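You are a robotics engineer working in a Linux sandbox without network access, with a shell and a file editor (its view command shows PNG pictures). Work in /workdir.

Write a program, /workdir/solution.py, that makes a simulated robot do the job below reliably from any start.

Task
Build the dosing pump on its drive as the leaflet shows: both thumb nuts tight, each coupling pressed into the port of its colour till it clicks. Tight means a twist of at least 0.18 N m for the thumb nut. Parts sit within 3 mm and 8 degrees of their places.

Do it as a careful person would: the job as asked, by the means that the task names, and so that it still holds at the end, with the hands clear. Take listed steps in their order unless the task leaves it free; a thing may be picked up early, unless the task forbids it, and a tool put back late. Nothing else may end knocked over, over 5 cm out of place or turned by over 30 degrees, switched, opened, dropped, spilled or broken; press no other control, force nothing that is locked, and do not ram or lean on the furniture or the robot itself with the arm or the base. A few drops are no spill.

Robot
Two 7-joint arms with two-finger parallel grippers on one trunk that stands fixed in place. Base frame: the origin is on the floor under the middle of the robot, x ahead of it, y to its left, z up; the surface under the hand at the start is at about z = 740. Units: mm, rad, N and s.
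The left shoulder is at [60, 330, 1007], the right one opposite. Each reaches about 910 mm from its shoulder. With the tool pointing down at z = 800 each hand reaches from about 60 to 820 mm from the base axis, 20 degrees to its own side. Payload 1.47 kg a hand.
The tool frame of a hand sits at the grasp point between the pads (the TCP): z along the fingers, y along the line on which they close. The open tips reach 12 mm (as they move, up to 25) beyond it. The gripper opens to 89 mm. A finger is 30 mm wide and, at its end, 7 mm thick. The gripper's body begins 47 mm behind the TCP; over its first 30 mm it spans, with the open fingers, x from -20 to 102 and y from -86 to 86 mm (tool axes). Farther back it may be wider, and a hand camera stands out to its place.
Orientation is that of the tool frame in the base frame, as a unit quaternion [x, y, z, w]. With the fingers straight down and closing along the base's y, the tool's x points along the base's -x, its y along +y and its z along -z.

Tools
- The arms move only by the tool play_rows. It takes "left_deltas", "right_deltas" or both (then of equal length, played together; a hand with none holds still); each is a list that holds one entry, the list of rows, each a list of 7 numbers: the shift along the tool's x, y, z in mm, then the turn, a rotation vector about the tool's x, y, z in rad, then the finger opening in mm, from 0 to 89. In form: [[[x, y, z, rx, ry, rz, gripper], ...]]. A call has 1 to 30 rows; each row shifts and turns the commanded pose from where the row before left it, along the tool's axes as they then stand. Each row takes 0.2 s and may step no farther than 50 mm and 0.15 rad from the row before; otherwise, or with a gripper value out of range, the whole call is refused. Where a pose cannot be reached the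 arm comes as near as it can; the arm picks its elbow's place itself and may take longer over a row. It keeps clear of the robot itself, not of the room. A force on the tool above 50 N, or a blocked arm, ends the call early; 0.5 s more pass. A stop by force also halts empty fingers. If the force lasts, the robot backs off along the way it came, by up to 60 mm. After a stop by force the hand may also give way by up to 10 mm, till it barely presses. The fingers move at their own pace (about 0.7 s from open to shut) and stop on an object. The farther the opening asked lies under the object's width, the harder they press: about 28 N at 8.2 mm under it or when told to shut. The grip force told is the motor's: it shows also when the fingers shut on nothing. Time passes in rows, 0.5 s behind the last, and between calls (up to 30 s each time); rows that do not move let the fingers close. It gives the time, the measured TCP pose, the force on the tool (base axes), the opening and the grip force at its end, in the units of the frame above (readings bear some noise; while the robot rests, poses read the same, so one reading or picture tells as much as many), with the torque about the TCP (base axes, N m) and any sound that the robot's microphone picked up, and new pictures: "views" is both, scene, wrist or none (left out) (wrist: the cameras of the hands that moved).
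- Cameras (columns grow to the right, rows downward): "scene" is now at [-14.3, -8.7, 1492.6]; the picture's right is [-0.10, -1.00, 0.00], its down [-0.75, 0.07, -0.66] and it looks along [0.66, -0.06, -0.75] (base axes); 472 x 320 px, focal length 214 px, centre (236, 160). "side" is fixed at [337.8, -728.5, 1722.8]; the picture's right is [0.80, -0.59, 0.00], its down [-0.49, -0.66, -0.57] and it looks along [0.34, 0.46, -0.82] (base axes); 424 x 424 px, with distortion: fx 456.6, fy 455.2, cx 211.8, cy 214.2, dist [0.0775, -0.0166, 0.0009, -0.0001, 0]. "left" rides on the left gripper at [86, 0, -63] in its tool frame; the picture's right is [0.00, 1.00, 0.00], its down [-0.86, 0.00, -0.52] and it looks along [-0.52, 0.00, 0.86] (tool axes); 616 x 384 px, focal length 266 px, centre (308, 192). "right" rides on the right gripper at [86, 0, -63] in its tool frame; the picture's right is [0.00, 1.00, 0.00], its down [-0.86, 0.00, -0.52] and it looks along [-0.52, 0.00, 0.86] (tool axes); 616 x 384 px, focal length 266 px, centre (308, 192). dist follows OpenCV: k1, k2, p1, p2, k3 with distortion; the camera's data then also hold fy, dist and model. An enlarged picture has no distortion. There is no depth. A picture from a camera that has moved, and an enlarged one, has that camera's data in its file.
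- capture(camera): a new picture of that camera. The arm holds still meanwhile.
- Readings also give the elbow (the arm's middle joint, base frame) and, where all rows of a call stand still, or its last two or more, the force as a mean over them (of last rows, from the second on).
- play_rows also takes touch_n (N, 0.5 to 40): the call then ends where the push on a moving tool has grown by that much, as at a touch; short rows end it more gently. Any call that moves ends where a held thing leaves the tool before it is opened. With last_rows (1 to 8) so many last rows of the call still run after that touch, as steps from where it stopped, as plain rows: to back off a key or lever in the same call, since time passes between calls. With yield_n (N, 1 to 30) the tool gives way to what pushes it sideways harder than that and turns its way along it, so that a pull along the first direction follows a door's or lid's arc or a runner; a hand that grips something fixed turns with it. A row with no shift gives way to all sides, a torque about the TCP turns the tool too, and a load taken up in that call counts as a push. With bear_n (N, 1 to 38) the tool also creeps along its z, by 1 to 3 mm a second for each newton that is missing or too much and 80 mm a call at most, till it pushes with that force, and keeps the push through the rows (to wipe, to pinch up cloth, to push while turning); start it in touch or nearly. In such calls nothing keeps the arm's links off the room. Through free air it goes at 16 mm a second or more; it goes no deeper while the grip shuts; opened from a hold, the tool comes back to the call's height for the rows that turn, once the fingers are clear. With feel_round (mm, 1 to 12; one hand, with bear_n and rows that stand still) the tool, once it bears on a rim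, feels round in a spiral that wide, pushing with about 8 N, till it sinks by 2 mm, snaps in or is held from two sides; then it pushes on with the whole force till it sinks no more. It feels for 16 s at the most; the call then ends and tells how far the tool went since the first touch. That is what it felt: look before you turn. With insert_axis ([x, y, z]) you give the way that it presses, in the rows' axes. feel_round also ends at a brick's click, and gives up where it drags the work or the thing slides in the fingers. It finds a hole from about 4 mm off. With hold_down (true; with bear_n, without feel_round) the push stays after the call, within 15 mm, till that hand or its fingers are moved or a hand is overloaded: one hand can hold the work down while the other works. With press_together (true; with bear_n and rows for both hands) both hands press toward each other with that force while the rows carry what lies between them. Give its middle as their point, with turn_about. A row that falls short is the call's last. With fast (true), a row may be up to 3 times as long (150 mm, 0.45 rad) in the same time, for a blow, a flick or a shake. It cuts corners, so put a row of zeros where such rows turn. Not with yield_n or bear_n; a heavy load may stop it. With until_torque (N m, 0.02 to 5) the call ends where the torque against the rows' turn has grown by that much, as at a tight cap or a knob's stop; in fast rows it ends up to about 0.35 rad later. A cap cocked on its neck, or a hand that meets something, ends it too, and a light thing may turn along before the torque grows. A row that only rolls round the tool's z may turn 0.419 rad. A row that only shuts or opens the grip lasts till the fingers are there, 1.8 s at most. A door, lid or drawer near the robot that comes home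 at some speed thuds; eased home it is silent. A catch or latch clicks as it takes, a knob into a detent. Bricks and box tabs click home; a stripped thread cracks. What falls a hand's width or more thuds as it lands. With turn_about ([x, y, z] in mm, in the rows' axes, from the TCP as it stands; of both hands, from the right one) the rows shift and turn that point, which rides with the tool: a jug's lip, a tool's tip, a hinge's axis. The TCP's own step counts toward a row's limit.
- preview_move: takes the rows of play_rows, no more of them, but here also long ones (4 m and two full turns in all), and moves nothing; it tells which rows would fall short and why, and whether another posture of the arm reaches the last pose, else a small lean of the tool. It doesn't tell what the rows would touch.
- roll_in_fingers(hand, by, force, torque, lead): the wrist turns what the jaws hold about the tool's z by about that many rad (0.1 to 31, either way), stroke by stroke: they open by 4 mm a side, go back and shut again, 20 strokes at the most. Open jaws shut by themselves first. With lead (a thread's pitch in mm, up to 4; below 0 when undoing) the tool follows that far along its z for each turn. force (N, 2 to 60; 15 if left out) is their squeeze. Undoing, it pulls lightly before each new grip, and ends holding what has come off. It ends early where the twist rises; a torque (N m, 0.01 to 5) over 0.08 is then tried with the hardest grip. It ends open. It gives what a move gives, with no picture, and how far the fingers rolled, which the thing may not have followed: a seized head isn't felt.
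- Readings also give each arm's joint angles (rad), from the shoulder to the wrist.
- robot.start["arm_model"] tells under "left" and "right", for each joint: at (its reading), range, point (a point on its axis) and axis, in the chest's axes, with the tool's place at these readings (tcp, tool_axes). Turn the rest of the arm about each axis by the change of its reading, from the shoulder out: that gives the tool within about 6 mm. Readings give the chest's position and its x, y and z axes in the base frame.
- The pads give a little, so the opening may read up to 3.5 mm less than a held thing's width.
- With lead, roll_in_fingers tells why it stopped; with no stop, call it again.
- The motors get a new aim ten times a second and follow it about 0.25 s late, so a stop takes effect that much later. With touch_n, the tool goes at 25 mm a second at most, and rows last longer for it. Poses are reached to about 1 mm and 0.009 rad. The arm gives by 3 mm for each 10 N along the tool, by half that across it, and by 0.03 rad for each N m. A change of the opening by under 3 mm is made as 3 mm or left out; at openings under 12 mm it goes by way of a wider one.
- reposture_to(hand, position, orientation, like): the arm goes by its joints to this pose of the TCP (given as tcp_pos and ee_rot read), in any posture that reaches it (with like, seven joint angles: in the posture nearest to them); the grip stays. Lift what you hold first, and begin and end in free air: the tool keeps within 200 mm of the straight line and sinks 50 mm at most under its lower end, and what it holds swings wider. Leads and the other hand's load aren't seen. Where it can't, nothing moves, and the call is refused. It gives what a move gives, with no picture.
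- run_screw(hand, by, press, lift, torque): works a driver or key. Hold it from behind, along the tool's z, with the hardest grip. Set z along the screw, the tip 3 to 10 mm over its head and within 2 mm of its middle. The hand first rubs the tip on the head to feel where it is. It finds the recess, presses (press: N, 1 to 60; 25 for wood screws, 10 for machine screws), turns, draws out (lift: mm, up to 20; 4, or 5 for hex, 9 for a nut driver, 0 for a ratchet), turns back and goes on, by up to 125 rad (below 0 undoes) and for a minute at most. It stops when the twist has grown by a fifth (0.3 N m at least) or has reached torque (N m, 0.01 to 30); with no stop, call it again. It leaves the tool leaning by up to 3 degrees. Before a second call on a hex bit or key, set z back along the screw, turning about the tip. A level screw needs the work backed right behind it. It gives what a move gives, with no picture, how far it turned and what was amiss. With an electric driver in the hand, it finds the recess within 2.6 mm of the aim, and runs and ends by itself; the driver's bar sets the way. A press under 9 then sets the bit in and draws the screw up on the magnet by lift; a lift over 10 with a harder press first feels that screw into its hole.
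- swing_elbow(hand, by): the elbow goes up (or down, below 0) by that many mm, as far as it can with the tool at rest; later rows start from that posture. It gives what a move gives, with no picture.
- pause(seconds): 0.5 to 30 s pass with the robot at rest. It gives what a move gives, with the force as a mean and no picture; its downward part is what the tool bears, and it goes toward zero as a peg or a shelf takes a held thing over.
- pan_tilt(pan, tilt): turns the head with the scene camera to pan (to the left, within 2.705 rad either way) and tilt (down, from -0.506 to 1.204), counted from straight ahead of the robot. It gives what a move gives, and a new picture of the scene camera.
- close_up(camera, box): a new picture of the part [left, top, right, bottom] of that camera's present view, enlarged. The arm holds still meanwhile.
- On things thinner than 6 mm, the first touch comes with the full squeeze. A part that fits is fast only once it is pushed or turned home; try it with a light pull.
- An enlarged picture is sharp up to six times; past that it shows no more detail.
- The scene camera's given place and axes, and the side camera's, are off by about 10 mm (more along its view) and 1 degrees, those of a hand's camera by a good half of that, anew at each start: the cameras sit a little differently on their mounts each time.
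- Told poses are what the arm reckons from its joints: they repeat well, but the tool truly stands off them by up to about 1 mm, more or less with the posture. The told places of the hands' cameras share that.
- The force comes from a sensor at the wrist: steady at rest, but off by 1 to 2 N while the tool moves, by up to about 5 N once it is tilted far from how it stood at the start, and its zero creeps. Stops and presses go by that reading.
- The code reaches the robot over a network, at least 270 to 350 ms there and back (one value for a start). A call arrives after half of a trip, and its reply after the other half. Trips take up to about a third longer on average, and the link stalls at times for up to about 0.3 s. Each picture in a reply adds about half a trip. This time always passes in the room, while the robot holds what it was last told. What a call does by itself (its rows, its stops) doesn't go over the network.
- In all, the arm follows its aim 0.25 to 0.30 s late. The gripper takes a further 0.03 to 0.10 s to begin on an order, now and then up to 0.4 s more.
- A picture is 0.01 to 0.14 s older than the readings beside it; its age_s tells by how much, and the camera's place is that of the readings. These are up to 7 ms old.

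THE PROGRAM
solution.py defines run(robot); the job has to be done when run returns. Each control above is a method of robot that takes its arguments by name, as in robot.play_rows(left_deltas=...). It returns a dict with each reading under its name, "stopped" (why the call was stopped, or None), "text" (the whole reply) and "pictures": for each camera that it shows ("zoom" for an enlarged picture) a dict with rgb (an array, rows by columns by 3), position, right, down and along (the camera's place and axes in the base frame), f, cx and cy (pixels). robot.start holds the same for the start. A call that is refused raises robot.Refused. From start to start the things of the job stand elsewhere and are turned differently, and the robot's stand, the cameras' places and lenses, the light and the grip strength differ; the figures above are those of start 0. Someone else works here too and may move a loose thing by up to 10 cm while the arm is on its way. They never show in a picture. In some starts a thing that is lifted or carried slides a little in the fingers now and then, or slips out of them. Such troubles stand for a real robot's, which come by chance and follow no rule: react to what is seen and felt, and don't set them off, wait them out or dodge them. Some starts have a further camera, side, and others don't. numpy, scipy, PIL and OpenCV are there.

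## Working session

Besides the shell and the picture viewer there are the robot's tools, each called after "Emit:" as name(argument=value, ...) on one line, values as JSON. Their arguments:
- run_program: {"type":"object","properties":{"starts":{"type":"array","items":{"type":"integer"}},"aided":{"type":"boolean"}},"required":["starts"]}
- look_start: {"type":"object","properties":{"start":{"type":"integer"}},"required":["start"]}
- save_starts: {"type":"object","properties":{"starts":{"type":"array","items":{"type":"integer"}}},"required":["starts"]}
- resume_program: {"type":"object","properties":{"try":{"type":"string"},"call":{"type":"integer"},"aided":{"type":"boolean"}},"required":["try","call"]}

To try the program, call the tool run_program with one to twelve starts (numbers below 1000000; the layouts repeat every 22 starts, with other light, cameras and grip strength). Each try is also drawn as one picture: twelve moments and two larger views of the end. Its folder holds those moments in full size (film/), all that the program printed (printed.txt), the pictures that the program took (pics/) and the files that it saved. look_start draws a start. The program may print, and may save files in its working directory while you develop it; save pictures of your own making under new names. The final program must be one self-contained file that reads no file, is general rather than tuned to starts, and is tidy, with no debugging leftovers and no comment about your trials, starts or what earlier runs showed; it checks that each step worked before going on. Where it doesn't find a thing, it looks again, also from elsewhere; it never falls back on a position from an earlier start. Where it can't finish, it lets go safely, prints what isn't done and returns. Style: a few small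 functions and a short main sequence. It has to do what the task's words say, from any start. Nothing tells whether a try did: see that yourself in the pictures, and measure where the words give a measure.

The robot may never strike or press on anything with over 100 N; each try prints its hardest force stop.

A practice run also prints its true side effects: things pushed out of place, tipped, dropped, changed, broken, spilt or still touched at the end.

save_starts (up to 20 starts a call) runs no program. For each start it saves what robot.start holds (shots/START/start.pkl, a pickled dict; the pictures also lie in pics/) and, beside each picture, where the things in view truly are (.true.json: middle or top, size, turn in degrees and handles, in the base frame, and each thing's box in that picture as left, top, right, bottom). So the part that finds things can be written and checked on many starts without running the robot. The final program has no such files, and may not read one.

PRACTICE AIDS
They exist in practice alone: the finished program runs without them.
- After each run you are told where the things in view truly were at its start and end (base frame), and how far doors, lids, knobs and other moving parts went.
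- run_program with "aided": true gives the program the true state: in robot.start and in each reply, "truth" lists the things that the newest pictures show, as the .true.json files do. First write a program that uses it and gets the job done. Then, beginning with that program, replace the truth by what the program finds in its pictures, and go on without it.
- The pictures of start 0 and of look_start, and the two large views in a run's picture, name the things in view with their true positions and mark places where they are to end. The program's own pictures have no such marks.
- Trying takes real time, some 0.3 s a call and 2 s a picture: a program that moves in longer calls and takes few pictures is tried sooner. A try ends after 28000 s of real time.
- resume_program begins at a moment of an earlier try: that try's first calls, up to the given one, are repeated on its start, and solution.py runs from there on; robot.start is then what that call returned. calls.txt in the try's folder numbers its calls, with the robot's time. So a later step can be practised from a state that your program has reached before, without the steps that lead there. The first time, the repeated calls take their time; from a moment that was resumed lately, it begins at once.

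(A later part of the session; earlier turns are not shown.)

Emit:
run_program(starts=[0,1,2,3,21,11])

```text
start 0: the program ran to its end; ended at 1109 s after 303 calls; force stops 0; side effects: none; picture: runs/018_start0/film.png
truly, at the start (base frame, mm): pump rotor middle [767.0, -26.0, 753.0], turned 16.0 degrees; pump roller middle [493.0, -6.0, 748.0], turned -146.0 degrees; pump roller middle [762.0, 278.0, 748.0], turned 8.0 degrees; pump roller middle [684.0, 204.0, 748.0], turned -94.0 degrees; rotor plate middle [647.0, 151.0, 750.0], turned -177.0 degrees; pump housing middle [541.0, -414.0, 753.0], turned 110.0 degrees; tube cassette middle [692.0, -618.0, 752.0], turned 88.0 degrees; pump cover middle [785.0, -371.0, 750.0], turned -88.0 degrees; thumb nut middle [556.0, -85.0, 749.0], turned 77.0 degrees; thumb nut middle [550.0, 7.0, 749.0], turned -37.0 degrees; inlet coupling middle [824.0, 126.0, 748.0], turned -76.0 degrees; outlet coupling middle [564.0, 249.0, 748.0], turned -39.0 degrees; coupling holder middle [769.0, 97.0, 751.0], turned -120.0 degrees
truly, at the end (base frame, mm): pump rotor middle [660.0, -160.0, 808.0], turned 2.0 degrees; pump roller middle [643.0, -144.0, 807.0], turned 140.0 degrees; pump roller middle [677.0, -176.0, 807.0], turned 10.0 degrees; pump roller middle [644.0, -176.0, 807.0], turned -92.0 degrees; rotor plate middle [660.0, -160.0, 826.0], turned -179.0 degrees; pump housing middle [665.0, -159.0, 808.0], turned -89.0 degrees; tube cassette middle [645.0, -160.0, 807.0], turned -89.0 degrees; pump cover middle [665.0, -159.0, 832.0], turned -90.0 degrees; thumb nut middle [660.0, -218.0, 835.0], turned 137.0 degrees; thumb nut middle [660.0, -102.0, 835.0], turned -108.0 degrees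; inlet coupling middle [577.0, 24.0, 749.0], turned -172.0 degrees; outlet coupling middle [601.0, -191.0, 834.0], turned -164.0 degrees
calls 304 cpu 131

start 1: the program ran to its end; ended at 1082 s after 323 calls; force stops 0; side effects: none; picture: runs/018_start1/film.png
truly, at the start (base frame, mm): pump rotor middle [366.0, 142.0, 753.0], turned -179.0 degrees; pump roller middle [516.0, 239.0, 748.0], turned 176.0 degrees; pump roller middle [775.0, -39.0, 748.0], turned 9.0 degrees; pump roller middle [754.0, -93.0, 748.0], turned 107.0 degrees; pump roller middle [374.0, -32.0, 748.0], turned 89.0 degrees; rotor plate middle [452.0, -139.0, 750.0], turned -17.0 degrees; pump housing middle [543.0, -315.0, 753.0], turned 3.0 degrees; tube cassette middle [419.0, -507.0, 752.0], turned 119.0 degrees; pump cover middle [714.0, -287.0, 750.0], turned -78.0 degrees; thumb nut middle [695.0, -69.0, 749.0], turned -59.0 degrees; thumb nut middle [481.0, -15.0, 749.0], turned -64.0 degrees; inlet coupling middle [641.0, 320.0, 748.0], turned -8.0 degrees; outlet coupling middle [609.0, 170.0, 748.0], turned 34.0 degrees; coupling holder middle [720.0, 170.0, 751.0], turned -90.0 degrees
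truly, at the end (base frame, mm): pump rotor middle [610.0, -110.0, 808.0], turned 177.0 degrees; pump roller middle [625.0, -128.0, 807.0], turned -157.0 degrees; pump roller middle [627.0, -95.0, 807.0], turned 36.0 degrees; pump roller middle [593.0, -126.0, 807.0], turned 135.0 degrees; pump roller middle [595.0, -93.0, 807.0], turned 86.0 degrees; rotor plate middle [610.0, -110.0, 826.0], turned -3.0 degrees; pump housing middle [616.0, -110.0, 808.0], turned -90.0 degrees; tube cassette middle [596.0, -110.0, 807.0], turned -90.0 degrees; pump cover middle [615.0, -110.0, 832.0], turned -90.0 degrees; thumb nut middle [610.0, -168.0, 835.0], turned 126.0 degrees; thumb nut middle [610.0, -52.0, 835.0], turned 147.0 degrees; inlet coupling middle [552.0, -80.0, 834.0], turned -147.0 degrees; outlet coupling middle [552.0, -140.0, 834.0], turned -149.0 degrees; coupling holder middle [720.0, 170.0, 751.0], turned -90.0 degrees
roller the roller is not in the fingers
calls 324 cpu 92

start 2: the program ran to its end; ended at 1046 s after 337 calls; force stops 0; side effects: none; picture: runs/018_start2/film.png
truly, at the start (base frame, mm): pump rotor middle [576.0, 47.0, 753.0], turned 179.0 degrees; pump roller middle [564.0, 147.0, 748.0], turned 25.0 degrees; pump roller middle [479.0, -50.0, 748.0], turned 80.0 degrees; pump roller middle [652.0, 0.0, 748.0], turned -41.0 degrees; pump roller middle [566.0, 110.0, 748.0], turned 93.0 degrees; rotor plate middle [506.0, 263.0, 750.0], turned 176.0 degrees; pump housing middle [530.0, -366.0, 753.0], turned -23.0 degrees; tube cassette middle [513.0, -543.0, 752.0], turned -80.0 degrees; pump cover middle [818.0, -450.0, 750.0], turned -179.0 degrees; thumb nut middle [437.0, 72.0, 749.0], turned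 -135.0 degrees; thumb nut middle [703.0, -57.0, 749.0], turned -95.0 degrees; inlet coupling middle [716.0, -234.0, 748.0], turned -26.0 degrees; outlet coupling middle [764.0, 178.0, 748.0], turned 116.0 degrees
truly, at the end (base frame, mm): pump rotor middle [610.0, -160.0, 808.0], turned 177.0 degrees; pump roller middle [625.0, -177.0, 807.0], turned -44.0 degrees; pump roller middle [595.0, -143.0, 807.0], turned 3.0 degrees; pump roller middle [627.0, -145.0, 807.0], turned -32.0 degrees; pump roller middle [593.0, -175.0, 807.0], turned 30.0 degrees; rotor plate middle [610.0, -160.0, 826.0], turned 177.0 degrees; pump housing middle [616.0, -159.0, 808.0], turned -90.0 degrees; tube cassette middle [595.0, -159.0, 807.0], turned -90.0 degrees; pump cover middle [615.0, -159.0, 832.0], turned -90.0 degrees; thumb nut middle [610.0, -102.0, 840.0], turned -19.0 degrees; thumb nut middle [610.0, -218.0, 836.0], turned 94.0 degrees; inlet coupling middle [551.0, -129.0, 834.0], turned 109.0 degrees; outlet coupling middle [551.0, -189.0, 834.0], turned 137.0 degrees
plate the right arm did not arrive (stopped in row 4 (right hand): the held thing left the tool; the commanded pose is now the measured one)
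cassette lost the cassette
calls 338 cpu 116

start 3: the program ran to its end; ended at 1166 s after 386 calls; force stops 0; side effects: none; picture: runs/018_start3/film.png
truly, at the start (base frame, mm): pump rotor middle [434.0, -37.0, 753.0], turned -92.0 degrees; pump roller middle [512.0, -49.0, 748.0], turned -16.0 degrees; pump roller middle [751.0, 125.0, 748.0], turned 81.0 degrees; pump roller middle [695.0, 372.0, 748.0], turned 152.0 degrees; pump roller middle [783.0, 178.0, 748.0], turned 10.0 degrees; rotor plate middle [576.0, 432.0, 750.0], turned 6.0 degrees; pump housing middle [680.0, -223.0, 753.0], turned 170.0 degrees; tube cassette middle [851.0, -302.0, 752.0], turned 167.0 degrees; pump cover middle [607.0, -435.0, 750.0], turned 36.0 degrees; thumb nut middle [699.0, 307.0, 749.0], turned 111.0 degrees; thumb nut middle [584.0, 180.0, 749.0], turned 13.0 degrees; inlet coupling middle [686.0, 89.0, 748.0], turned 56.0 degrees; outlet coupling middle [818.0, 352.0, 748.0], turned 11.0 degrees
truly, at the end (base frame, mm): pump rotor middle [660.0, -10.0, 808.0], turned -89.0 degrees; pump roller middle [644.0, -27.0, 807.0], turned 75.0 degrees; pump roller middle [676.0, -26.0, 807.0], turned 67.0 degrees; pump roller middle [643.0, 6.0, 807.0], turned 108.0 degrees; pump roller middle [676.0, 6.0, 807.0], turned 69.0 degrees; rotor plate middle [660.0, -10.0, 826.0], turned 1.0 degrees; pump housing middle [666.0, -9.0, 809.0], turned -90.0 degrees; tube cassette middle [645.0, -8.0, 807.0], turned -89.0 degrees; pump cover middle [665.0, -9.0, 832.0], turned -90.0 degrees; thumb nut middle [660.0, -68.0, 835.0], turned -153.0 degrees; thumb nut middle [660.0, 48.0, 839.0], turned -71.0 degrees; inlet coupling middle [601.0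, 21.0, 834.0], turned -176.0 degrees; outlet coupling middle [602.0, -39.0, 834.0], turned 115.0 degrees; coupling holder middle [770.0, 270.0, 751.0], turned -90.0 degrees
cassette the cassette is not where it was
inlet coupling the inlet coupling is not in the fingers
inlet coupling the hand met something on its way down to the inlet coupling
calls 387 cpu 102

start 21: the program ran to its end; ended at 1062 s after 373 calls; force stops 0; side effects: none; picture: runs/018_start21/film.png
truly, at the start (base frame, mm): pump rotor middle [689.0, -331.0, 753.0], turned -159.0 degrees; pump roller middle [602.0, 221.0, 748.0], turned -109.0 degrees; pump roller middle [421.0, -46.0, 748.0], turned 35.0 degrees; pump roller middle [715.0, -211.0, 748.0], turned 90.0 degrees; pump roller middle [482.0, 167.0, 748.0], turned -119.0 degrees; rotor plate middle [511.0, -63.0, 750.0], turned -120.0 degrees; pump housing middle [443.0, -362.0, 753.0], turned 109.0 degrees; tube cassette middle [456.0, -609.0, 752.0], turned 82.0 degrees; pump cover middle [691.0, -531.0, 750.0], turned 29.0 degrees; thumb nut middle [789.0, 133.0, 749.0], turned 55.0 degrees; thumb nut middle [553.0, 40.0, 749.0], turned 161.0 degrees; inlet coupling middle [832.0, 70.0, 748.0], turned 52.0 degrees; outlet coupling middle [684.0, 220.0, 748.0], turned -135.0 degrees; coupling holder middle [791.0, 32.0, 751.0], turned -92.0 degrees
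truly, at the end (base frame, mm): pump rotor middle [610.0, -209.0, 808.0], turned -89.0 degrees; pump roller middle [593.0, -193.0, 807.0], turned -92.0 degrees; pump roller middle [594.0, -226.0, 807.0], turned 35.0 degrees; pump roller middle [626.0, -193.0, 807.0], turned 137.0 degrees; pump roller middle [626.0, -225.0, 807.0], turned 166.0 degrees; rotor plate middle [610.0, -209.0, 826.0], turned -179.0 degrees; pump housing middle [615.0, -209.0, 809.0], turned -90.0 degrees; tube cassette middle [595.0, -210.0, 807.0], turned -90.0 degrees; pump cover middle [616.0, -209.0, 832.0], turned -90.0 degrees; thumb nut middle [711.0, -199.0, 748.0], turned 165.0 degrees; thumb nut middle [610.0, -152.0, 835.0], turned -22.0 degrees; inlet coupling middle [532.0, -112.0, 749.0], turned -104.0 degrees; outlet coupling middle [551.0, -240.0, 834.0], turned -165.0 degrees; leaflet middle [901.0, -301.0, 873.0], turned -90.0 degrees
inlet coupling the inlet coupling is not in the fingers
inlet coupling the inlet coupling is not in the fingers
calls 374 cpu 97

start 11: the program ran to its end; ended at 908 s after 296 calls; force stops 0; side effects: none; picture: runs/018_start11/film.png
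truly, at the start (base frame, mm): pump rotor middle [791.0, 292.0, 753.0], turned -2.0 degrees; pump roller middle [526.0, 7.0, 748.0], turned -145.0 degrees; pump roller middle [539.0, 207.0, 748.0], turned -51.0 degrees; pump roller middle [652.0, 357.0, 748.0], turned 8.0 degrees; pump roller middle [586.0, 19.0, 748.0], turned -35.0 degrees; rotor plate middle [720.0, -55.0, 750.0], turned 14.0 degrees; pump housing middle [434.0, -217.0, 753.0], turned -82.0 degrees; tube cassette middle [569.0, -443.0, 752.0], turned 92.0 degrees; pump cover middle [647.0, -274.0, 750.0], turned -148.0 degrees; thumb nut middle [616.0, 92.0, 749.0], turned 175.0 degrees; thumb nut middle [676.0, 63.0, 749.0], turned 150.0 degrees; inlet coupling middle [720.0, 76.0, 748.0], turned -136.0 degrees; outlet coupling middle [542.0, 155.0, 748.0], turned -180.0 degrees
truly, at the end (base frame, mm): pump rotor middle [610.0, -110.0, 808.0], turned 0.0 degrees; pump roller middle [626.0, -126.0, 807.0], turned 110.0 degrees; pump roller middle [594.0, -94.0, 807.0], turned -81.0 degrees; pump roller middle [626.0, -94.0, 807.0], turned 37.0 degrees; pump roller middle [594.0, -126.0, 807.0], turned -35.0 degrees; rotor plate middle [610.0, -110.0, 826.0], turned 1.0 degrees; pump housing middle [615.0, -109.0, 809.0], turned -90.0 degrees; tube cassette middle [595.0, -110.0, 807.0], turned -90.0 degrees; pump cover middle [616.0, -110.0, 832.0], turned -90.0 degrees; thumb nut middle [610.0, -52.0, 835.0], turned -4.0 degrees; thumb nut middle [763.0, -147.0, 748.0], turned -65.0 degrees; inlet coupling middle [645.0, 51.0, 749.0], turned 59.0 degrees; outlet coupling middle [551.0, -140.0, 834.0], turned 153.0 degrees; coupling holder middle [720.0, 170.0, 751.0], turned -90.0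 degrees
calls 297 cpu 84
```

```bash
cd /workdir; ls; ls dev dev/src; wc -l dev/src/*; cat dev/src/1_geometry.py dev/src/2_vision.py
```

```text
__pycache__
dev
pics
runs
shots
solution.py
start0
dev:
ba.py
base.py
build.sh
calls.py
drive0.pkl
ed.py
finger.pkl
grid.py
kin.py
m_drive.py
m_finger.py
m_parts.py
m_parts2.py
mock.py
off.py
resume.py
see.py
sheet.py
show.py
sol.py
src
t_calib.py
t_find.py
t_plan.py
tail.py
truth.py
worlds0.pkl
worlds1.pkl
x_survey.py

dev/src:
1_geometry.py
2_vision.py
3_arm.py
4_find.py
5_plan.py
6_job.py
  245 dev/src/1_geometry.py
  138 dev/src/2_vision.py
  145 dev/src/3_arm.py
  105 dev/src/4_find.py
  128 dev/src/5_plan.py
  371 dev/src/6_job.py
 1132 total
"""Builds the dosing pump on its drive.

Every part has a solid model. The hand cameras find the parts by their colours and measure them by
fitting the models' edges. A part is gripped in a way that fits both where it lies and where it goes,
is measured again in the fingers together with its seat, and is lowered under a force guard.
Lengths are in mm, angles in rad, and poses are 4 x 4 matrices in the base frame.
"""
from dataclasses import dataclass, replace
from functools import cached_property
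from itertools import product

import cv2
import numpy as np
from numpy.linalg import inv, norm
from scipy.ndimage import binary_erosion, maximum_filter1d
from scipy.spatial.transform import Rotation

DEG = np.pi / 180
NONE, WOOD, DARK, GREY, BLUE, RED, ORANGE, CREAM = range(8)


class Trouble(Exception):
    """A step did not work."""


# ---------------------------------------------------------------- geometry

def pose(xyz=(0, 0, 0), turn=(0, 0, 0)):
    T = np.eye(4)
    T[:3, :3], T[:3, 3] = Rotation.from_rotvec(turn).as_matrix(), xyz
    return T


def yawed(angle, xyz=(0, 0, 0)):
    return pose(xyz, (0, 0, angle))


def raised(T, height):
    return pose((0, 0, height)) @ T


def apply(T, points):
    return np.asarray(points) @ T[:3, :3].T + T[:3, 3]


def turn_of(T):
    return Rotation.from_matrix(T[:3, :3]).as_rotvec()


def unit(v):
    return v / (norm(v, axis=-1, keepdims=True) + 1e-12)


def angle_about(axis, a, b):
    return np.arctan2((np.cross(a, b) * axis).sum(-1), (a * b).sum(-1))


def arc(r, start=0, end=360, at=(0, 0), n=None):
    n = n or int(abs(end - start) / 7.5)
    a = np.linspace(start, end, n + 1)[:n + (end - start < 360)] * DEG
    return np.c_[np.cos(a), np.sin(a)] * r + at


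def rect(x0, x1, y0, y1, r=0):
    corners = [(x1 - r, y1 - r), (x0 + r, y1 - r), (x0 + r, y0 + r), (x1 - r, y0 + r)]
    return np.vstack([arc(r, 90 * i, 90 * i + 90, c, 6) if r else c for i, c in enumerate(corners)])


def loft(*levels):
    """A solid through outlines at rising heights; falling heights make a hole."""
    return np.array([np.c_[xy, np.full(len(xy), z)] for xy, z in levels], float)


def prism(xy, z0, z1):
    return loft((xy, z0), (xy, z1))


def lathe(*profile, at=(0, 0)):
    return loft(*((arc(r, at=at), z) for r, z in profile))


def tube(path, r, z):
    across = unit(np.gradient(path, axis=0))[:, ::-1] * (-1, 1)
    return np.array([np.c_[p + arc(r)[:, :1] * a, z + arc(r)[:, 1]] for p, a in zip(path, across)])


class Shape:
    """Coloured solids, kept as edge samples, as voxels and as points on their skin."""

    def __init__(self, *coloured, cell=0.5):
        self.cell = cell
        solids = [(colour, solid) for colour, *group in coloured for solid in group]
        columns = zip(*(self.mesh_edges(solid) for _, solid in solids))
        start, end, left, right = (np.vstack(column) for column in columns)
        length = norm(end - start, axis=1)
        count = np.maximum(1, np.round(length / 1.2)).astype(int)
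        k = np.repeat(np.arange(len(start)), count)
        share = np.concatenate([(np.arange(n) + 0.5) / n for n in count])
        self.points = start[k] + share[:, None] * (end - start)[k]
        self.tangents, self.lengths = unit(end - start)[k], (length / count)[k]
        self.normals = left[k], right[k]
        self.crease = (left[k] * right[k]).sum(1) < 0.9
        self.box = np.array(list(product(*zip(start.min(0), start.max(0)))))
        self.middle, self.origin = self.box.mean(0), start.min(0) - 2 * cell
        voxels = np.zeros(((start.max(0) - self.origin)[::-1] / cell + 4).astype(int), np.uint8)
        for colour, solid in solids:
            for z, outline in self.slices((solid - self.origin) / self.cell):
                cv2.fillPoly(voxels[z], [np.round(outline * 16).astype(np.int32)], colour, shift=4)
        self.core = binary_erosion(voxels)
        coarse = voxels[::2, ::2, ::2]
        skin = np.nonzero((coarse > 0) & ~binary_erosion(coarse))
        self.skin, self.colours = np.c_[skin[::-1]] * 2 * self.cell + self.origin, coarse[skin]

    @staticmethod
    def mesh_edges(rings):
        """Both ends of each edge and the normals of the faces beside it."""
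        after = np.roll(rings, -1, 1)
        walls = unit(np.cross(after[1:] - rings[:-1], rings[1:] - after[:-1]))
        caps = unit(np.cross(rings, after).sum(1, keepdims=True)) * np.ones_like(rings)
        faces = np.concatenate([-caps[:1], walls, caps[-1:]])
        pairs = (rings, rings[:-1]), (after, rings[1:]), (faces[:-1], walls), (faces[1:], np.roll(walls, 1, 1))
        return [np.concatenate(pair).reshape(-1, 3) for pair in pairs]

    @staticmethod
    def slices(rings):
        if np.ptp(rings[0, :, 2]) > 1e-6:
            for j in range(rings.shape[1]):
                facing = rings[::-1, rings.shape[1] // 2 - j, :2]
                yield round(rings[0, j, 2]), np.vstack([rings[:, j, :2], facing])
            return
        for a, b in zip(rings[:-1], rings[1:]):
            low, high = sorted((a[0, 2], b[0, 2]))
            for z in range(int(np.ceil(low - 1e-6)), int(high + 1e-6) + 1) if high > low else ():
                yield z, (a + (b - a) * (z - a[0, 2]) / (b[0, 2] - a[0, 2]))[:, :2]

    def holds(self, points):
        i = np.clip(np.round((points - self.origin) / self.cell), 0, np.array(self.core.shape[::-1]) - 1)
        return self.core[tuple(np.moveaxis(i.astype(int), -1, 0)[::-1])]

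    def edges_from(self, eye):
        a, b = ((n * (eye - self.points)).sum(1) > 0 for n in self.normals)
        return np.flatnonzero(np.where(self.crease, a | b, a != b))


# ---------------------------------------------------------------- the parts
# A part's origin lies at its bottom, on the axis of the shaft or pin; x points to the housing's arc.

DECK = 54
STUDS = [(0, 58), (0, -58)]
PINS = arc(23, 45, 405, n=4)
PORTS = {"inlet coupling": (-59, 30), "outlet coupling": (-59, -30)}
FLANGE = np.vstack([arc(4, 180, 270, (-39, -66), 6), arc(4, 270, 360, (10.3, -66), 6),
                    arc(53.5, -74.5, 74.5, n=30), arc(4, 0, 90, (10.3, 66), 6), arc(4, 90, 180, (-39, 66), 6)])


def square(half, r=0):
    return rect(-half, half, -half, half, r)


def holes(r, height, places):
    return (NONE, *(lathe((r, height), (r, 0), at=p) for p in places))


def coupling(colour):
    body = lathe((7.8, 0), (8.4, 0.6), (8.4, 17.4), (7.8, 18), (3.55, 18), (3.55, 22),
                 (4.5, 22), (3.1, 27), (4.5, 27), (3.1, 33))
    return Shape((GREY, lathe((3, -14), (4, -13), (4, 0))), (colour, body))


SHAPES = {
    "drive": Shape(
        (DARK, prism(rect(-12, 12, -100, 100), 0, 4)),
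        (GREY, prism(rect(-86, 63.7, -77.8, 77.8), 0, DECK),
         *(lathe((3, DECK), (3, DECK + 46.3), (1.8, DECK + 47.5), at=p) for p in STUDS)),
        (DARK, *(prism(rib, DECK, DECK + 5) for rib in (
            rect(-78, -74.5, -19.5, 19.5), rect(-72.6, -48.5, 51.7, 54.8), rect(-72.6, -48.5, -54.8, -51.7))))),
    "shaft": Shape((GREY, loft((square(4), 0), (square(4), 16.8), (square(2.5), 18.3)))),
    "rotor": Shape(
        (DARK, lathe((32, 0), (32, 3.3)), prism(square(7.2, 2), 3.3, 20),
         *(lathe((2.5, 3.3), (2.5, 24.8), (1.3, 26), at=p) for p in PINS)),
        (NONE, prism(square(4.4), 20, 0))),
    "roller": Shape(
        (ORANGE, lathe((8.4, 0), (9, 0.6), (9, 15.4), (8.4, 16))),
        (NONE, lathe((4.15, 16), (2.9, 14.8), (2.9, 1.2), (4.15, 0)))),
    "plate": Shape(
        (GREY, prism(square(23.3, 7), 0, 3.5), lathe((8, 3.5), (8, 18), (6, 20))), holes(3.1, 3.5, PINS)),
    "housing": Shape(
        (BLUE, prism(np.vstack([FLANGE, (-43, 42.5), arc(42.5, 90, -90, n=36), (-43, -42.5)]), 0, 26.8)),
        holes(3.4, 26.8, STUDS)),
    "cassette": Shape(
        (CREAM, tube(np.vstack([(-45, -37), arc(37, -90, 90), (-45, 37)]), 4, 11.6)),
        (DARK, prism(rect(-73, -45, -50, 50, 3), 0, 23.5)),
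        *((c, lathe((12.5, 23), (12.5, 24), at=p)) for c, p in zip((BLUE, RED), PORTS.values())),
        holes(4.2, 24, PORTS.values())),
    "cover": Shape(
        (GREY, prism(FLANGE, 0, 4.4)), (DARK, lathe((15, 4.4), (15, 19.5))),
        holes(3.4, 4.4, STUDS), holes(9, 19.5, [(0, 0)])),
    "nut": Shape(
        (DARK, lathe((7.5, 0), (7.5, 5), (12.9, 5), (12.9, 16.2), (12.1, 17))), holes(3.3, 17, [(0, 0)])),
    "inlet coupling": coupling(BLUE),
    "outlet coupling": coupling(RED),
    "holder": Shape((GREY, prism(rect(-20, 20, -50, 50, 3), 0, 22)), holes(4.8, 22, [(0, 28), (0, -28)])),
    "leaflet": Shape((GREY, loft((rect(0, 130, -180, 180), 0), (rect(126, 130, -180, 180), 265))), cell=2),
    "finger": Shape((DARK, prism(rect(-14.6, 14.6, -38, -1.15, 2.8), 0, 2),
                     prism(rect(-15.8, 15.8, -39, 0, 3.6), 2, 6.9),
                     prism(rect(-7.6, 7.6, -44, -8.1, 5.3), 6.9, 13.9))),
    "knuckle": Shape((DARK, loft((rect(-18, 18, -75, -40), 0), (rect(-18, 18, -75, -33), 8),
                                 (rect(-18, 18, -75, -33), 18), (rect(-18, 18, -75, -55), 42)))),
}


@dataclass(eq=False)
class Thing:
    kind: str
    pose: np.ndarray
    on: str = None

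    @property
    def shape(self):
        return SHAPES[self.kind]

    @property
    def middle(self):
        return apply(self.pose, self.shape.middle)

    @property
    def round(self):
        return self.kind in ("roller", "nut", *PORTS)

    @property
    def lying(self):
        return abs(self.pose[2, 2]) < 0.5

    def moved(self, by):
        return replace(self, pose=by @ self.pose)


def tip_depth(opening):
    """How far the fingertips reach beyond the TCP."""
    return np.sqrt(55 ** 2 - (opening / 2 - 9) ** 2) - 29.6


def fingers(tool, opening, pieces=("finger", "knuckle")):
    upright = pose((0, opening / 2, tip_depth(opening)), (np.pi / 2, 0, 0)) @ pose(turn=(0, np.pi, 0))
    return [Thing(piece, tool @ yawed(a) @ upright) for piece in pieces for a in (0, np.pi)]


# ---------------------------------------------------------------- pictures

SIGHT_STEPS = np.cumsum(np.linspace(0.4, 2.5, 70)) + 0.5


def camera_pose(picture):
    axes = Rotation.from_matrix(np.c_[picture["right"], picture["down"], picture["along"]])
    return pose(picture["position"], axes.as_rotvec())


class View:
    """A picture with the pose of its camera and the fingers that stand in it."""

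    def __init__(self, picture, camera, tool, opening):
        self.rgb, self.f = picture["rgb"], picture["f"]
        self.centre = np.array([picture["cx"], picture["cy"]]) - 0.5
        self.pose, self.eye, self.tool = camera, camera[:3, 3], tool
        self.fingers = fingers(tool, opening)
        self.smoothed = {}

    @cached_property
    def colours(self):
        """Each pixel's colour class, judged against the wood of the table."""
        r, g, b = np.log(cv2.GaussianBlur(np.float32(self.rgb), (0, 0), 0.8) + 8).transpose(2, 0, 1)
        warm = (r - b > 0.3) & (g > 3.9)
        light, red, blue = (c - np.median(c[warm] if warm.any() else c) for c in ((r + g + b) / 3, r - g, b - g))
        dull = blue - np.maximum(light, 0) / 4 > 0.1
        tests = (red < -0.28) & (blue > 0.45), (red > 0.25) & (blue > 0.1), red > 0.14, (light < -0.9) | dull & (light < -0.4), dull
        return np.select(tests, (BLUE, RED, ORANGE, DARK, GREY), WOOD).astype(np.uint8)

    def paint(self, thing):
        """The colour classes that a thing would show, and the share of it that is in the picture."""
        pixels = self.pixels(apply(thing.pose, thing.shape.skin))
        shown = self.within(pixels, 0)
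        image = np.zeros(self.rgb.shape[:2], np.uint8)
        image[tuple(pixels[shown].round().astype(int).T[::-1])] = thing.shape.colours[shown]
        gap = int(4 * thing.shape.cell * self.f / norm(thing.middle - self.eye)) | 1
        return cv2.morphologyEx(image, cv2.MORPH_CLOSE, np.ones((gap, gap))), shown.mean()

    def pixels(self, points):
        p = apply(inv(self.pose), points)
        return p[..., :2] / np.maximum(p[..., 2:], 1) * self.f + self.centre

    def on_plane(self, pixel, z):
        ray = self.pose[:3, :3] @ np.append((pixel - self.centre) / self.f, 1)
        return self.eye + ray * (z - self.eye[2]) / ray[2]

    def within(self, pixels, margin=3):
        return ((pixels > margin) & (pixels < np.array(self.rgb.shape[1::-1]) - 1 - margin)).all(-1)

    def visible(self, thing, others, outline=False):
        """The edge samples of a thing that neither it nor the others hide, or only those on its outline."""
        i = thing.shape.edges_from(apply(inv(thing.pose), self.eye))
        i = i[self.within(self.pixels(apply(thing.pose, thing.shape.points[i])))]
        points = apply(thing.pose, thing.shape.points[i])
        rays = points[:, None] + unit(self.eye - points)[:, None] * SIGHT_STEPS[:, None]
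        clear = ~(outline & thing.shape.holds(apply(inv(thing.pose), 2 * points[:, None] - rays)).any(1))
        for other in [thing, *others, *self.fingers]:
            if norm(other.middle - thing.middle) < 250:
                clear[clear] = ~other.shape.holds(apply(inv(other.pose), rays[clear])).any(1)
        return i[clear]

    def project(self, thing, i):
        """Edge samples in space and in the picture, the way across them there, and the pixels to a mm."""
        points = apply(thing.pose, thing.shape.points[i])
        pixels = self.pixels(points)
        along = self.pixels(points + thing.shape.tangents[i] @ thing.pose[:3, :3].T * 0.1) - pixels
        return points, pixels, unit(along)[:, ::-1] * (1, -1), self.f / np.median(apply(inv(self.pose), points)[:, 2])

    def sample(self, pixels, blur):
        if blur not in self.smoothed:
            self.smoothed[blur] = cv2.GaussianBlur(np.sqrt(self.rgb + np.float32(8)) * 16, (0, 0), blur)
        return cv2.remap(self.smoothed[blur], np.float32(pixels), None, cv2.INTER_LINEAR,
                         borderMode=cv2.BORDER_REPLICATE)

    def nearest_edge(self, pixels, across, reach):
        """How far from each pixel, along the given direction, an edge lies, and how strong it is."""
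        blur = max(0.8, round(reach / 6, 1))
        t, dt = np.linspace(-1.5 * reach - 1, 1.5 * reach + 1, 33, retstep=True)
        line, along = pixels[:, None] + t[:, None] * across[:, None], across[:, None, ::-1] * (1.5, -1.5)
        profile = sum(self.sample(line + k * along, blur) for k in (-1, 0, 1)) / 3
        k = max(1, round(0.7 / dt))
        slope = norm(profile[:, 2 * k:] - profile[:, :-2 * k], axis=2) / (2 * k * dt) * (blur + 0.8)
        a, b, c, t = slope[:, :-2], slope[:, 1:-1], slope[:, 2:], t[k + 1:-k - 1]
        peaks = b * (b >= a) * (b > c)
        best = (np.minimum(peaks, 25 + 0.1 * peaks) * np.exp(-1.1 * (t / reach) ** 2)).argmax(1)
        a, b, c, strength = (v[np.arange(len(best)), best] for v in (a, b, c, peaks))
        return t[best] + dt * np.clip(0.5 * (a - c) / np.minimum(a - 2 * b + c, -1e-6), -1, 1), strength


def best_motion(sights, motions, slack, others=()):
    """Of the given motions, the one that brings the things' outlines within slack of the clearest edges."""
    motions, score = np.array(motions), np.zeros(len(motions))
    for view, thing in sights:
        i = view.visible(thing, others, outline=True)
        i = i[::len(i) // 200 + 1]
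        if len(i):
            points, _, across, scale = view.project(thing, i)
            pixels = view.pixels(points @ motions[:, :3, :3].transpose(0, 2, 1) + motions[:, None, :3, 3])
            blur = max(0.8, round(slack * scale / 2, 1))
            a, b = (view.sample(pixels + k * blur * across, blur) for k in (-1, 1))
            score += np.tanh(norm(a - b, axis=2) / 80) @ thing.shape.lengths[i]
    return motions[score.argmax()]


def edge_terms(view, thing, i, frame, reach):
    """Per edge sample: its error in mm, that error's slope over a motion in the frame, and its weight."""
    points, pixels, across, scale = view.project(thing, i)
    reach = max(reach, 1.5 / scale)
    error, strength = view.nearest_edge(pixels, across, reach * scale)
    slope = np.c_[across, -(across * (pixels - view.centre)).sum(1) / view.f]
    slope = slope @ view.pose[:3, :3].T @ frame[:3, :3]
    trust = np.minimum(strength / 20, 1) ** 2 * (strength > 4) / (1 + (2 * error / scale / reach) ** 2) ** 2
    return error / scale, np.c_[slope, np.cross(apply(inv(frame), points), slope)], trust, reach


def fit(sights, frame, spread, reaches, others=()):
    """The motion that lays the things' edges on those in their views, and the share of edges found.

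    The spread tells how far that motion may go along and about the axes of the frame.
    """
    x, prior, found = np.zeros(6), 1 / np.square(spread), 0
    for n, reach in enumerate(reaches):
        motion = frame @ pose(x[:3], x[3:]) @ inv(frame)
        if n % 3 == 0:
            samples = [view.visible(thing.moved(motion), others, reach > 2.5) for view, thing in sights]
        normal, gradient, found, total = np.diag(prior), -prior * x, 0, 1e-9
        for (view, thing), i in zip(sights, samples):
            if len(i):
                error, slope, trust, used = edge_terms(view, thing.moved(motion), i, frame, reach)
                lengths = thing.shape.lengths[i]
                weight = trust * lengths / 15 / (0.06 + 0.08 * used) ** 2
                normal, gradient = normal + slope.T * weight @ slope, gradient + slope.T @ (weight * error)
                found, total = found + trust @ lengths, total + lengths.sum()
        x = x + np.linalg.solve(normal, gradient)
    return frame @ pose(x[:3], x[3:]) @ inv(frame), found / total
```

```bash
cd /workdir; cat dev/src/3_arm.py dev/src/4_find.py
```

```text
# ---------------------------------------------------------------- the arms

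DOWN = pose(turn=(0, np.pi, 0)) @ yawed(np.pi)
OPEN = 89


def lean_of(tool):
    """The turn that takes a tool from straight down to the way it points."""
    return unit(np.cross((0, 0, -1), tool[:3, 2])) * np.arccos(np.clip(-tool[2, 2], -1, 1))


def tool_pose(xyz, lean, heading):
    return pose(xyz, lean) @ yawed(heading) @ DOWN


class Arm:
    def __init__(self, robot, name):
        self.robot, self.name, self.side = robot, name, 1 if name == "left" else -1
        start = robot.start
        self.shoulder = np.add(start["chest position"], start["arm_model"][name]["point"][0])
        self.opening, self.aim, self.load, self.held = OPEN, np.eye(4), None, None
        self.note(start)
        self.lens = start["pictures"][name]
        self.told_mount = self.mount = inv(self.at) @ camera_pose(self.lens)

    def note(self, reply):
        """Take in a reply. Rows add up on the commanded pose, so that is tracked beside the read one."""
        reading = {key.removeprefix(self.name + "_"): value for key, value in reply.items()}
        self.at = pose(reading["tcp_pos"], Rotation.from_quat(reading["ee_rot"]).as_rotvec())
        self.width, self.force = reading["width"], np.array(reading["contact_force"])
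        self.joints = reading["joint angles"]
        self.stopped, self.text = reply["stopped"], reply["text"]
        lag = inv(self.aim) @ self.at
        astray = self.stopped or norm(lag[:3, 3]) > 2 or norm(turn_of(lag)) > 0.02
        self.aim = self.at if astray else self.aim @ pose(lag[:3, 3] / 5, turn_of(lag) / 5)
        if self.load:
            self.load.pose = self.at @ self.held

    def hold(self, thing, where):
        """From now on the thing, which is there at present, rides with the tool."""
        self.load, self.held, thing.pose = thing, inv(self.at) @ where, where

    def rows(self, poses):
        steps = [inv(a) @ b for a, b in zip([self.aim, *poses], poses)]
        rows = [[*map(float, [*step[:3, 3], *turn_of(step), self.opening])] for step in steps]
        return {self.name + "_deltas": [rows]}

    def play(self, poses, **options):
        """Go through the poses; False where the robot ended that early."""
        for i in range(0, len(poses), 30):
            rows, self.aim = self.rows(poses[i:i + 30]), poses[i:i + 30][-1]
            self.note(self.robot.play_rows(**rows, **options))
            if self.stopped:
                return False
        return True

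    def posture(self, tools):
        """For each tool pose, the joint angles with the elbow on top, and how far the wrist is from the shoulder."""
        y, z = tools[:, :3, 1], tools[:, :3, 2]
        forearm = flange = tools[:, :3, 3] - 247 * z - self.shoulder
        for _ in range(5):
            hinge = unit(np.cross(forearm, z))
            wrist = flange + 76 * np.cross(hinge, z)
            stretch, out = norm(wrist, axis=1), np.arctan2(wrist[:, 1], wrist[:, 0])
            upper, lower = (np.arccos(np.clip((a * a + stretch ** 2 - b * b) / (2 * a * stretch), -1, 1)) + bend
                            for a, b, bend in ((297.6, 351.2, 0.178), (351.2, 297.6, 0.223)))
            rise = np.arcsin(wrist[:, 2] / stretch)
            forearm = np.c_[np.cos(rise - lower)[:, None] * np.c_[np.cos(out), np.sin(out)], np.sin(rise - lower)]
        roll = angle_about(forearm, np.c_[-np.sin(out), np.cos(out), 0 * out], hinge)
        joints = np.c_[out, np.pi / 2 - rise - upper, 0 * out, upper + lower, roll,
                       angle_about(hinge, forearm, z), angle_about(z, hinge, -y)]
        return joints * (-self.side) ** np.arange(1, 8), stretch

    def strain(self, tools):
        """How near each tool pose takes the arm to the end of its reach, to a joint's end or to a singularity."""
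        joints, stretch = self.posture(tools)
        _, shoulder, _, _, roll, bend, spin = joints.T
        spin = np.maximum(abs(spin), abs(self.twist(tools)[0]))
        near = np.maximum([(stretch - 600) / 28, (0.25 - shoulder) / 0.15, (0.55 - bend) / 0.15], 0)
        beyond = (stretch > 647) | (abs(roll) > 2.3) | (spin > 2.7)
        return (near ** 2).sum(0) + (roll / 1.75) ** 4 + (spin / 1.9) ** 4 + np.where(beyond, np.inf, 0)

    def twist(self, tool):
        """The tool's heading, counted from straight out of the shoulder, and that direction."""
        wrist = tool[..., :3, 3] - 247 * tool[..., :3, 2] - self.shoulder
        outward = np.arctan2(wrist[..., 1], wrist[..., 0])
        heading = np.arctan2(tool[..., 1, 0] + tool[..., 0, 1], tool[..., 0, 0] - tool[..., 1, 1])
        return (heading - outward + np.pi) % (2 * np.pi) - np.pi, outward

    def line(self, start, goal, step):
        a, b = (np.r_[T[:3, 3], lean_of(T), sum(self.twist(T))] for T in (start, goal))
        turn = norm(b[3:6] - a[3:6]) + abs(b[6] - a[6])
        n = int(max(norm(b[:3] - a[:3]) / step, turn / min(0.14, step / 100))) + 1
        return [tool_pose(p[:3], p[3:6], p[6]) for p in np.linspace(a, b, n + 1)[1:]]

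    def move(self, goal, step=30, **options):
        return self.play(self.line(self.aim, goal, step), **options)

    def swing(self, goal):
        """Go through free air to the goal, in the posture that has the elbow on top."""
        like = self.posture(goal[None])[0][0].tolist()
        try:
            self.note(self.robot.reposture_to(hand=self.name, position=goal[:3, 3].tolist(), like=like,
                                              orientation=Rotation.from_matrix(goal[:3, :3]).as_quat().tolist()))
            LOG('swing', self.name, np.array(like), np.array(self.joints))  #dev
        except self.robot.Refused as e:
            LOG('refused', e)  #dev
            self.move(goal)

    def grip(self, opening):
        self.opening = opening
        self.play([self.aim] * 3)

    def look(self, points=None, margin=8):
        """A view from the hand's camera, enlarged round the points if any are given."""
        if points is None:
            picture = self.robot.capture(camera=self.name)["pictures"][self.name]
        else:
            view, size = View(self.lens, self.at @ self.mount, self.at, OPEN), np.array(self.lens["rgb"].shape[1::-1])
            pixels = np.clip(view.pixels(points), 0, size)
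            half = size / 2 * np.clip(((np.ptp(pixels, axis=0) + 2 * margin) / size).max(), 1 / 6, 1)
            middle = np.clip((pixels.min(0) + pixels.max(0)) / 2, half, size - half)
            box = np.r_[middle - half, middle + half].round(1).tolist()
            picture = self.robot.close_up(camera=self.name, box=box)["pictures"]["zoom"]
        tool = camera_pose(picture) @ inv(self.told_mount)
        return View(picture, tool @ self.mount, tool, self.width - (2 if self.load else 0))

    def calibrate(self):
        """Learn how the camera really sits on the hand from where it sees the fingers."""
        sights = []
        for opening in (18, 50, OPEN):
            self.grip(opening)
            tips = [(x, y * (opening / 2 + 14), tip_depth(opening) - z)
                    for x, y, z in product((-16, 16), (-1, 1), (0, 30))]
            view = self.look(apply(self.at, tips), 30)
            view.pose, view.eye, view.fingers = self.mount, self.mount[:3, 3], []
            sights += [(view, finger) for finger in fingers(np.eye(4), self.width, ["finger"])]
        shifts = product(range(-14, 15, 2), range(-14, 15, 2), range(-24, 25, 3))
        guess = best_motion(sights, [pose(self.mount[:3, :3] @ shift) for shift in shifts], 2)
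        motion, found = fit([(view, finger.moved(guess)) for view, finger in sights], np.eye(4),
                            (5, 5, 5, 0.02, 0.02, 0.02), (3, 2, 1.5, 1, 1, 0.7, 0.5, 0.4, 0.3, 0.3, 0.3))
        self.mount = inv(motion @ guess) @ self.mount
        return found


# ---------------------------------------------------------------- finding things

# How well a colour class that is seen (columns) agrees with one that is expected (rows).
AGREE = np.array([[0, 0, 0, 0, 0, 0, 0],
                  [0.3, 1, -1, -1, -1, -1, -1],
                  [0, -1, 1, 0.4, -1, -1, -1],
                  [0, -1, 0.3, 1, -1, -1, -1],
                  [0, -1, 0, 0, 1, -1, -1],
                  [0, -1, 0, 0, -1, 1, 0],
                  [0, -1, 0, -0.5, -1, 0, 1],
                  [0, 0.6, -1, 1, -1, -1, -1]])
SURE = 0.88
LYING = pose((0, 0, 8.4), (0, np.pi / 2, 0))
# For each kind, large ones first: how many there are, the colours to spot it by, the turn that leaves it alike.
KINDS = {"drive": (1, [GREY], 360), "leaflet": (1, [GREY], 360), "housing": (1, [BLUE], 360),
         "cassette": (1, [RED], 360), "cover": (1, [DARK], 360), "holder": (1, [GREY], 180),
         "rotor": (1, [DARK, GREY], 90), "plate": (1, [GREY], 90), "inlet coupling": (1, [BLUE], 360),
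         "outlet coupling": (1, [RED], 360), "nut": (2, [DARK, GREY], 0), "roller": (4, [ORANGE], 0)}


def resting(kind):
    """The ways a thing of this kind lies on a flat top."""
    return [LYING] if kind in PORTS else [np.eye(4)]


def unexplained(view, known):
    """The view's colour classes without what the fingers and the known things cover."""
    covered = np.any([view.paint(thing)[0] for thing in [*view.fingers, *known]], axis=0)
    return np.where(cv2.dilate(np.uint8(covered), np.ones((3, 3))), NONE, view.colours)


def match(view, colours, thing, search):
    """How well a thing agrees with the colours when shifted by up to so many pixels, and the shifted thing."""
    image, shown = view.paint(thing)
    inner, outer = (cv2.dilate(image, np.ones((n, n))) > 0 for n in (5, 11))
    image[outer & ~inner] = WOOD
    y, x = (v[::len(v) // 400 + 1] for v in np.nonzero(image))
    if len(x) < 20:
        return 0, thing
    expected = image[y, x]
    weight = np.bincount(expected)[expected] ** -0.5
    shifts = np.array(list(product(range(-search, search + 1, search // 8 + 1), repeat=2)))
    seen = np.pad(colours, search)[y + search + shifts[:, 1:], x + search + shifts[:, :1]]
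    scores = AGREE[expected, seen] @ weight / weight.sum()
    shift = shifts[scores > scores.max() - 0.01].mean(0)
    place = view.on_plane(view.pixels(thing.middle) + shift, thing.middle[2])
    return scores.max() * shown, thing.moved(pose(place - thing.middle))


def best(results):
    return max(results, key=lambda result: result[0])


def spot(kind, view, colours, level):
    """Everything in a view that might be a thing of this kind lying at that level, with its score."""
    _, classes, alike = KINDS[kind]
    _, _, stats, centres = cv2.connectedComponentsWithStats(np.uint8(np.isin(colours, classes)))
    for rest in resting(kind):
        patch = apply(rest, SHAPES[kind].skin[np.isin(SHAPES[kind].colours, classes)])
        footprint = np.unique(patch[:, :2].round(), axis=0)
        anchor = np.r_[footprint.mean(0), np.percentile(patch[:, 2], 70)]
        for area, centre in zip(stats[1:, cv2.CC_STAT_AREA], centres[1:]):
            place = view.on_plane(centre, level + anchor[2])
            scale = view.f / max(1, (place - view.eye) @ view.pose[:3, 2])
            if 0.3 < area / scale ** 2 / len(footprint) < 3.5:
                tries = [Thing(kind, yawed(a * DEG, place) @ pose(-anchor) @ rest) for a in range(0, alike or 1, 10)]
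                yield best(match(view, colours, thing, int(area ** 0.5 / 4) + 2) for thing in tries)


def settle(thing, views, others, reaches=(5, 4, 3, 2, 1.5, 1), height=0.3):
    """The share of a thing's edges found in the views, and the thing fitted to them on its level top."""
    spread = (5, 5, height, 1e-3, 1e-3, 1e-3 if thing.round and not thing.lying else 0.2)
    motion, found = fit([(view, thing) for view in views], pose(thing.middle), spread, reaches, others)
    return found, thing.moved(motion)


def rate(thing, views, maps, known):
    """How well a thing, once fitted, agrees with the views in its edges and colours, and the fitted thing."""
    found, thing = settle(thing, views, known)
    scores = [match(*pair, thing, 1)[0] for pair in zip(views, maps)]
    return found + max(scores) + min(0, *scores), thing


def find(kind, views, known, level):
    """The things of this kind that the views show beside the known ones, the clearest first."""
    maps = [unexplained(view, known) for view in views]
    spotted = [result for pair in zip(views, maps) for result in spot(kind, *pair, level) if result[0] > 0.3]
    tried, rated = [], []
    for _, thing in sorted(spotted, key=lambda result: -result[0]):
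        if all(norm(thing.middle - other.middle) > 12 for other in tried):
            tried.append(thing)
            turns = range(0, 90, 15) if kind == "rotor" else [0]
            rated.append(best(rate(Thing(kind, thing.pose @ yawed(a * DEG)), views, maps, known) for a in turns))
    LOG('  find', kind, [(round(float(s), 2), t.middle.round().tolist()) for s, t in sorted(rated, key=lambda r: -r[0])][:5])  #dev
    return [thing for score, thing in sorted(rated, key=lambda result: -result[0]) if score > SURE]


def find_leaflet(views, drive):
    """The leaflet stands somewhere behind the drive, and mostly outside the views."""
    leaflet, maps = Thing("leaflet", drive.pose @ pose((235, 0, 0))), [unexplained(v, [drive]) for v in views]
    for search in (64, 24, 7):
        leaflet = best(match(*pair, leaflet, search) for pair in zip(views, maps))[1]
    return settle(leaflet, views, [], (20, 15, 10, 8, 6, 4, 3))[1]
```

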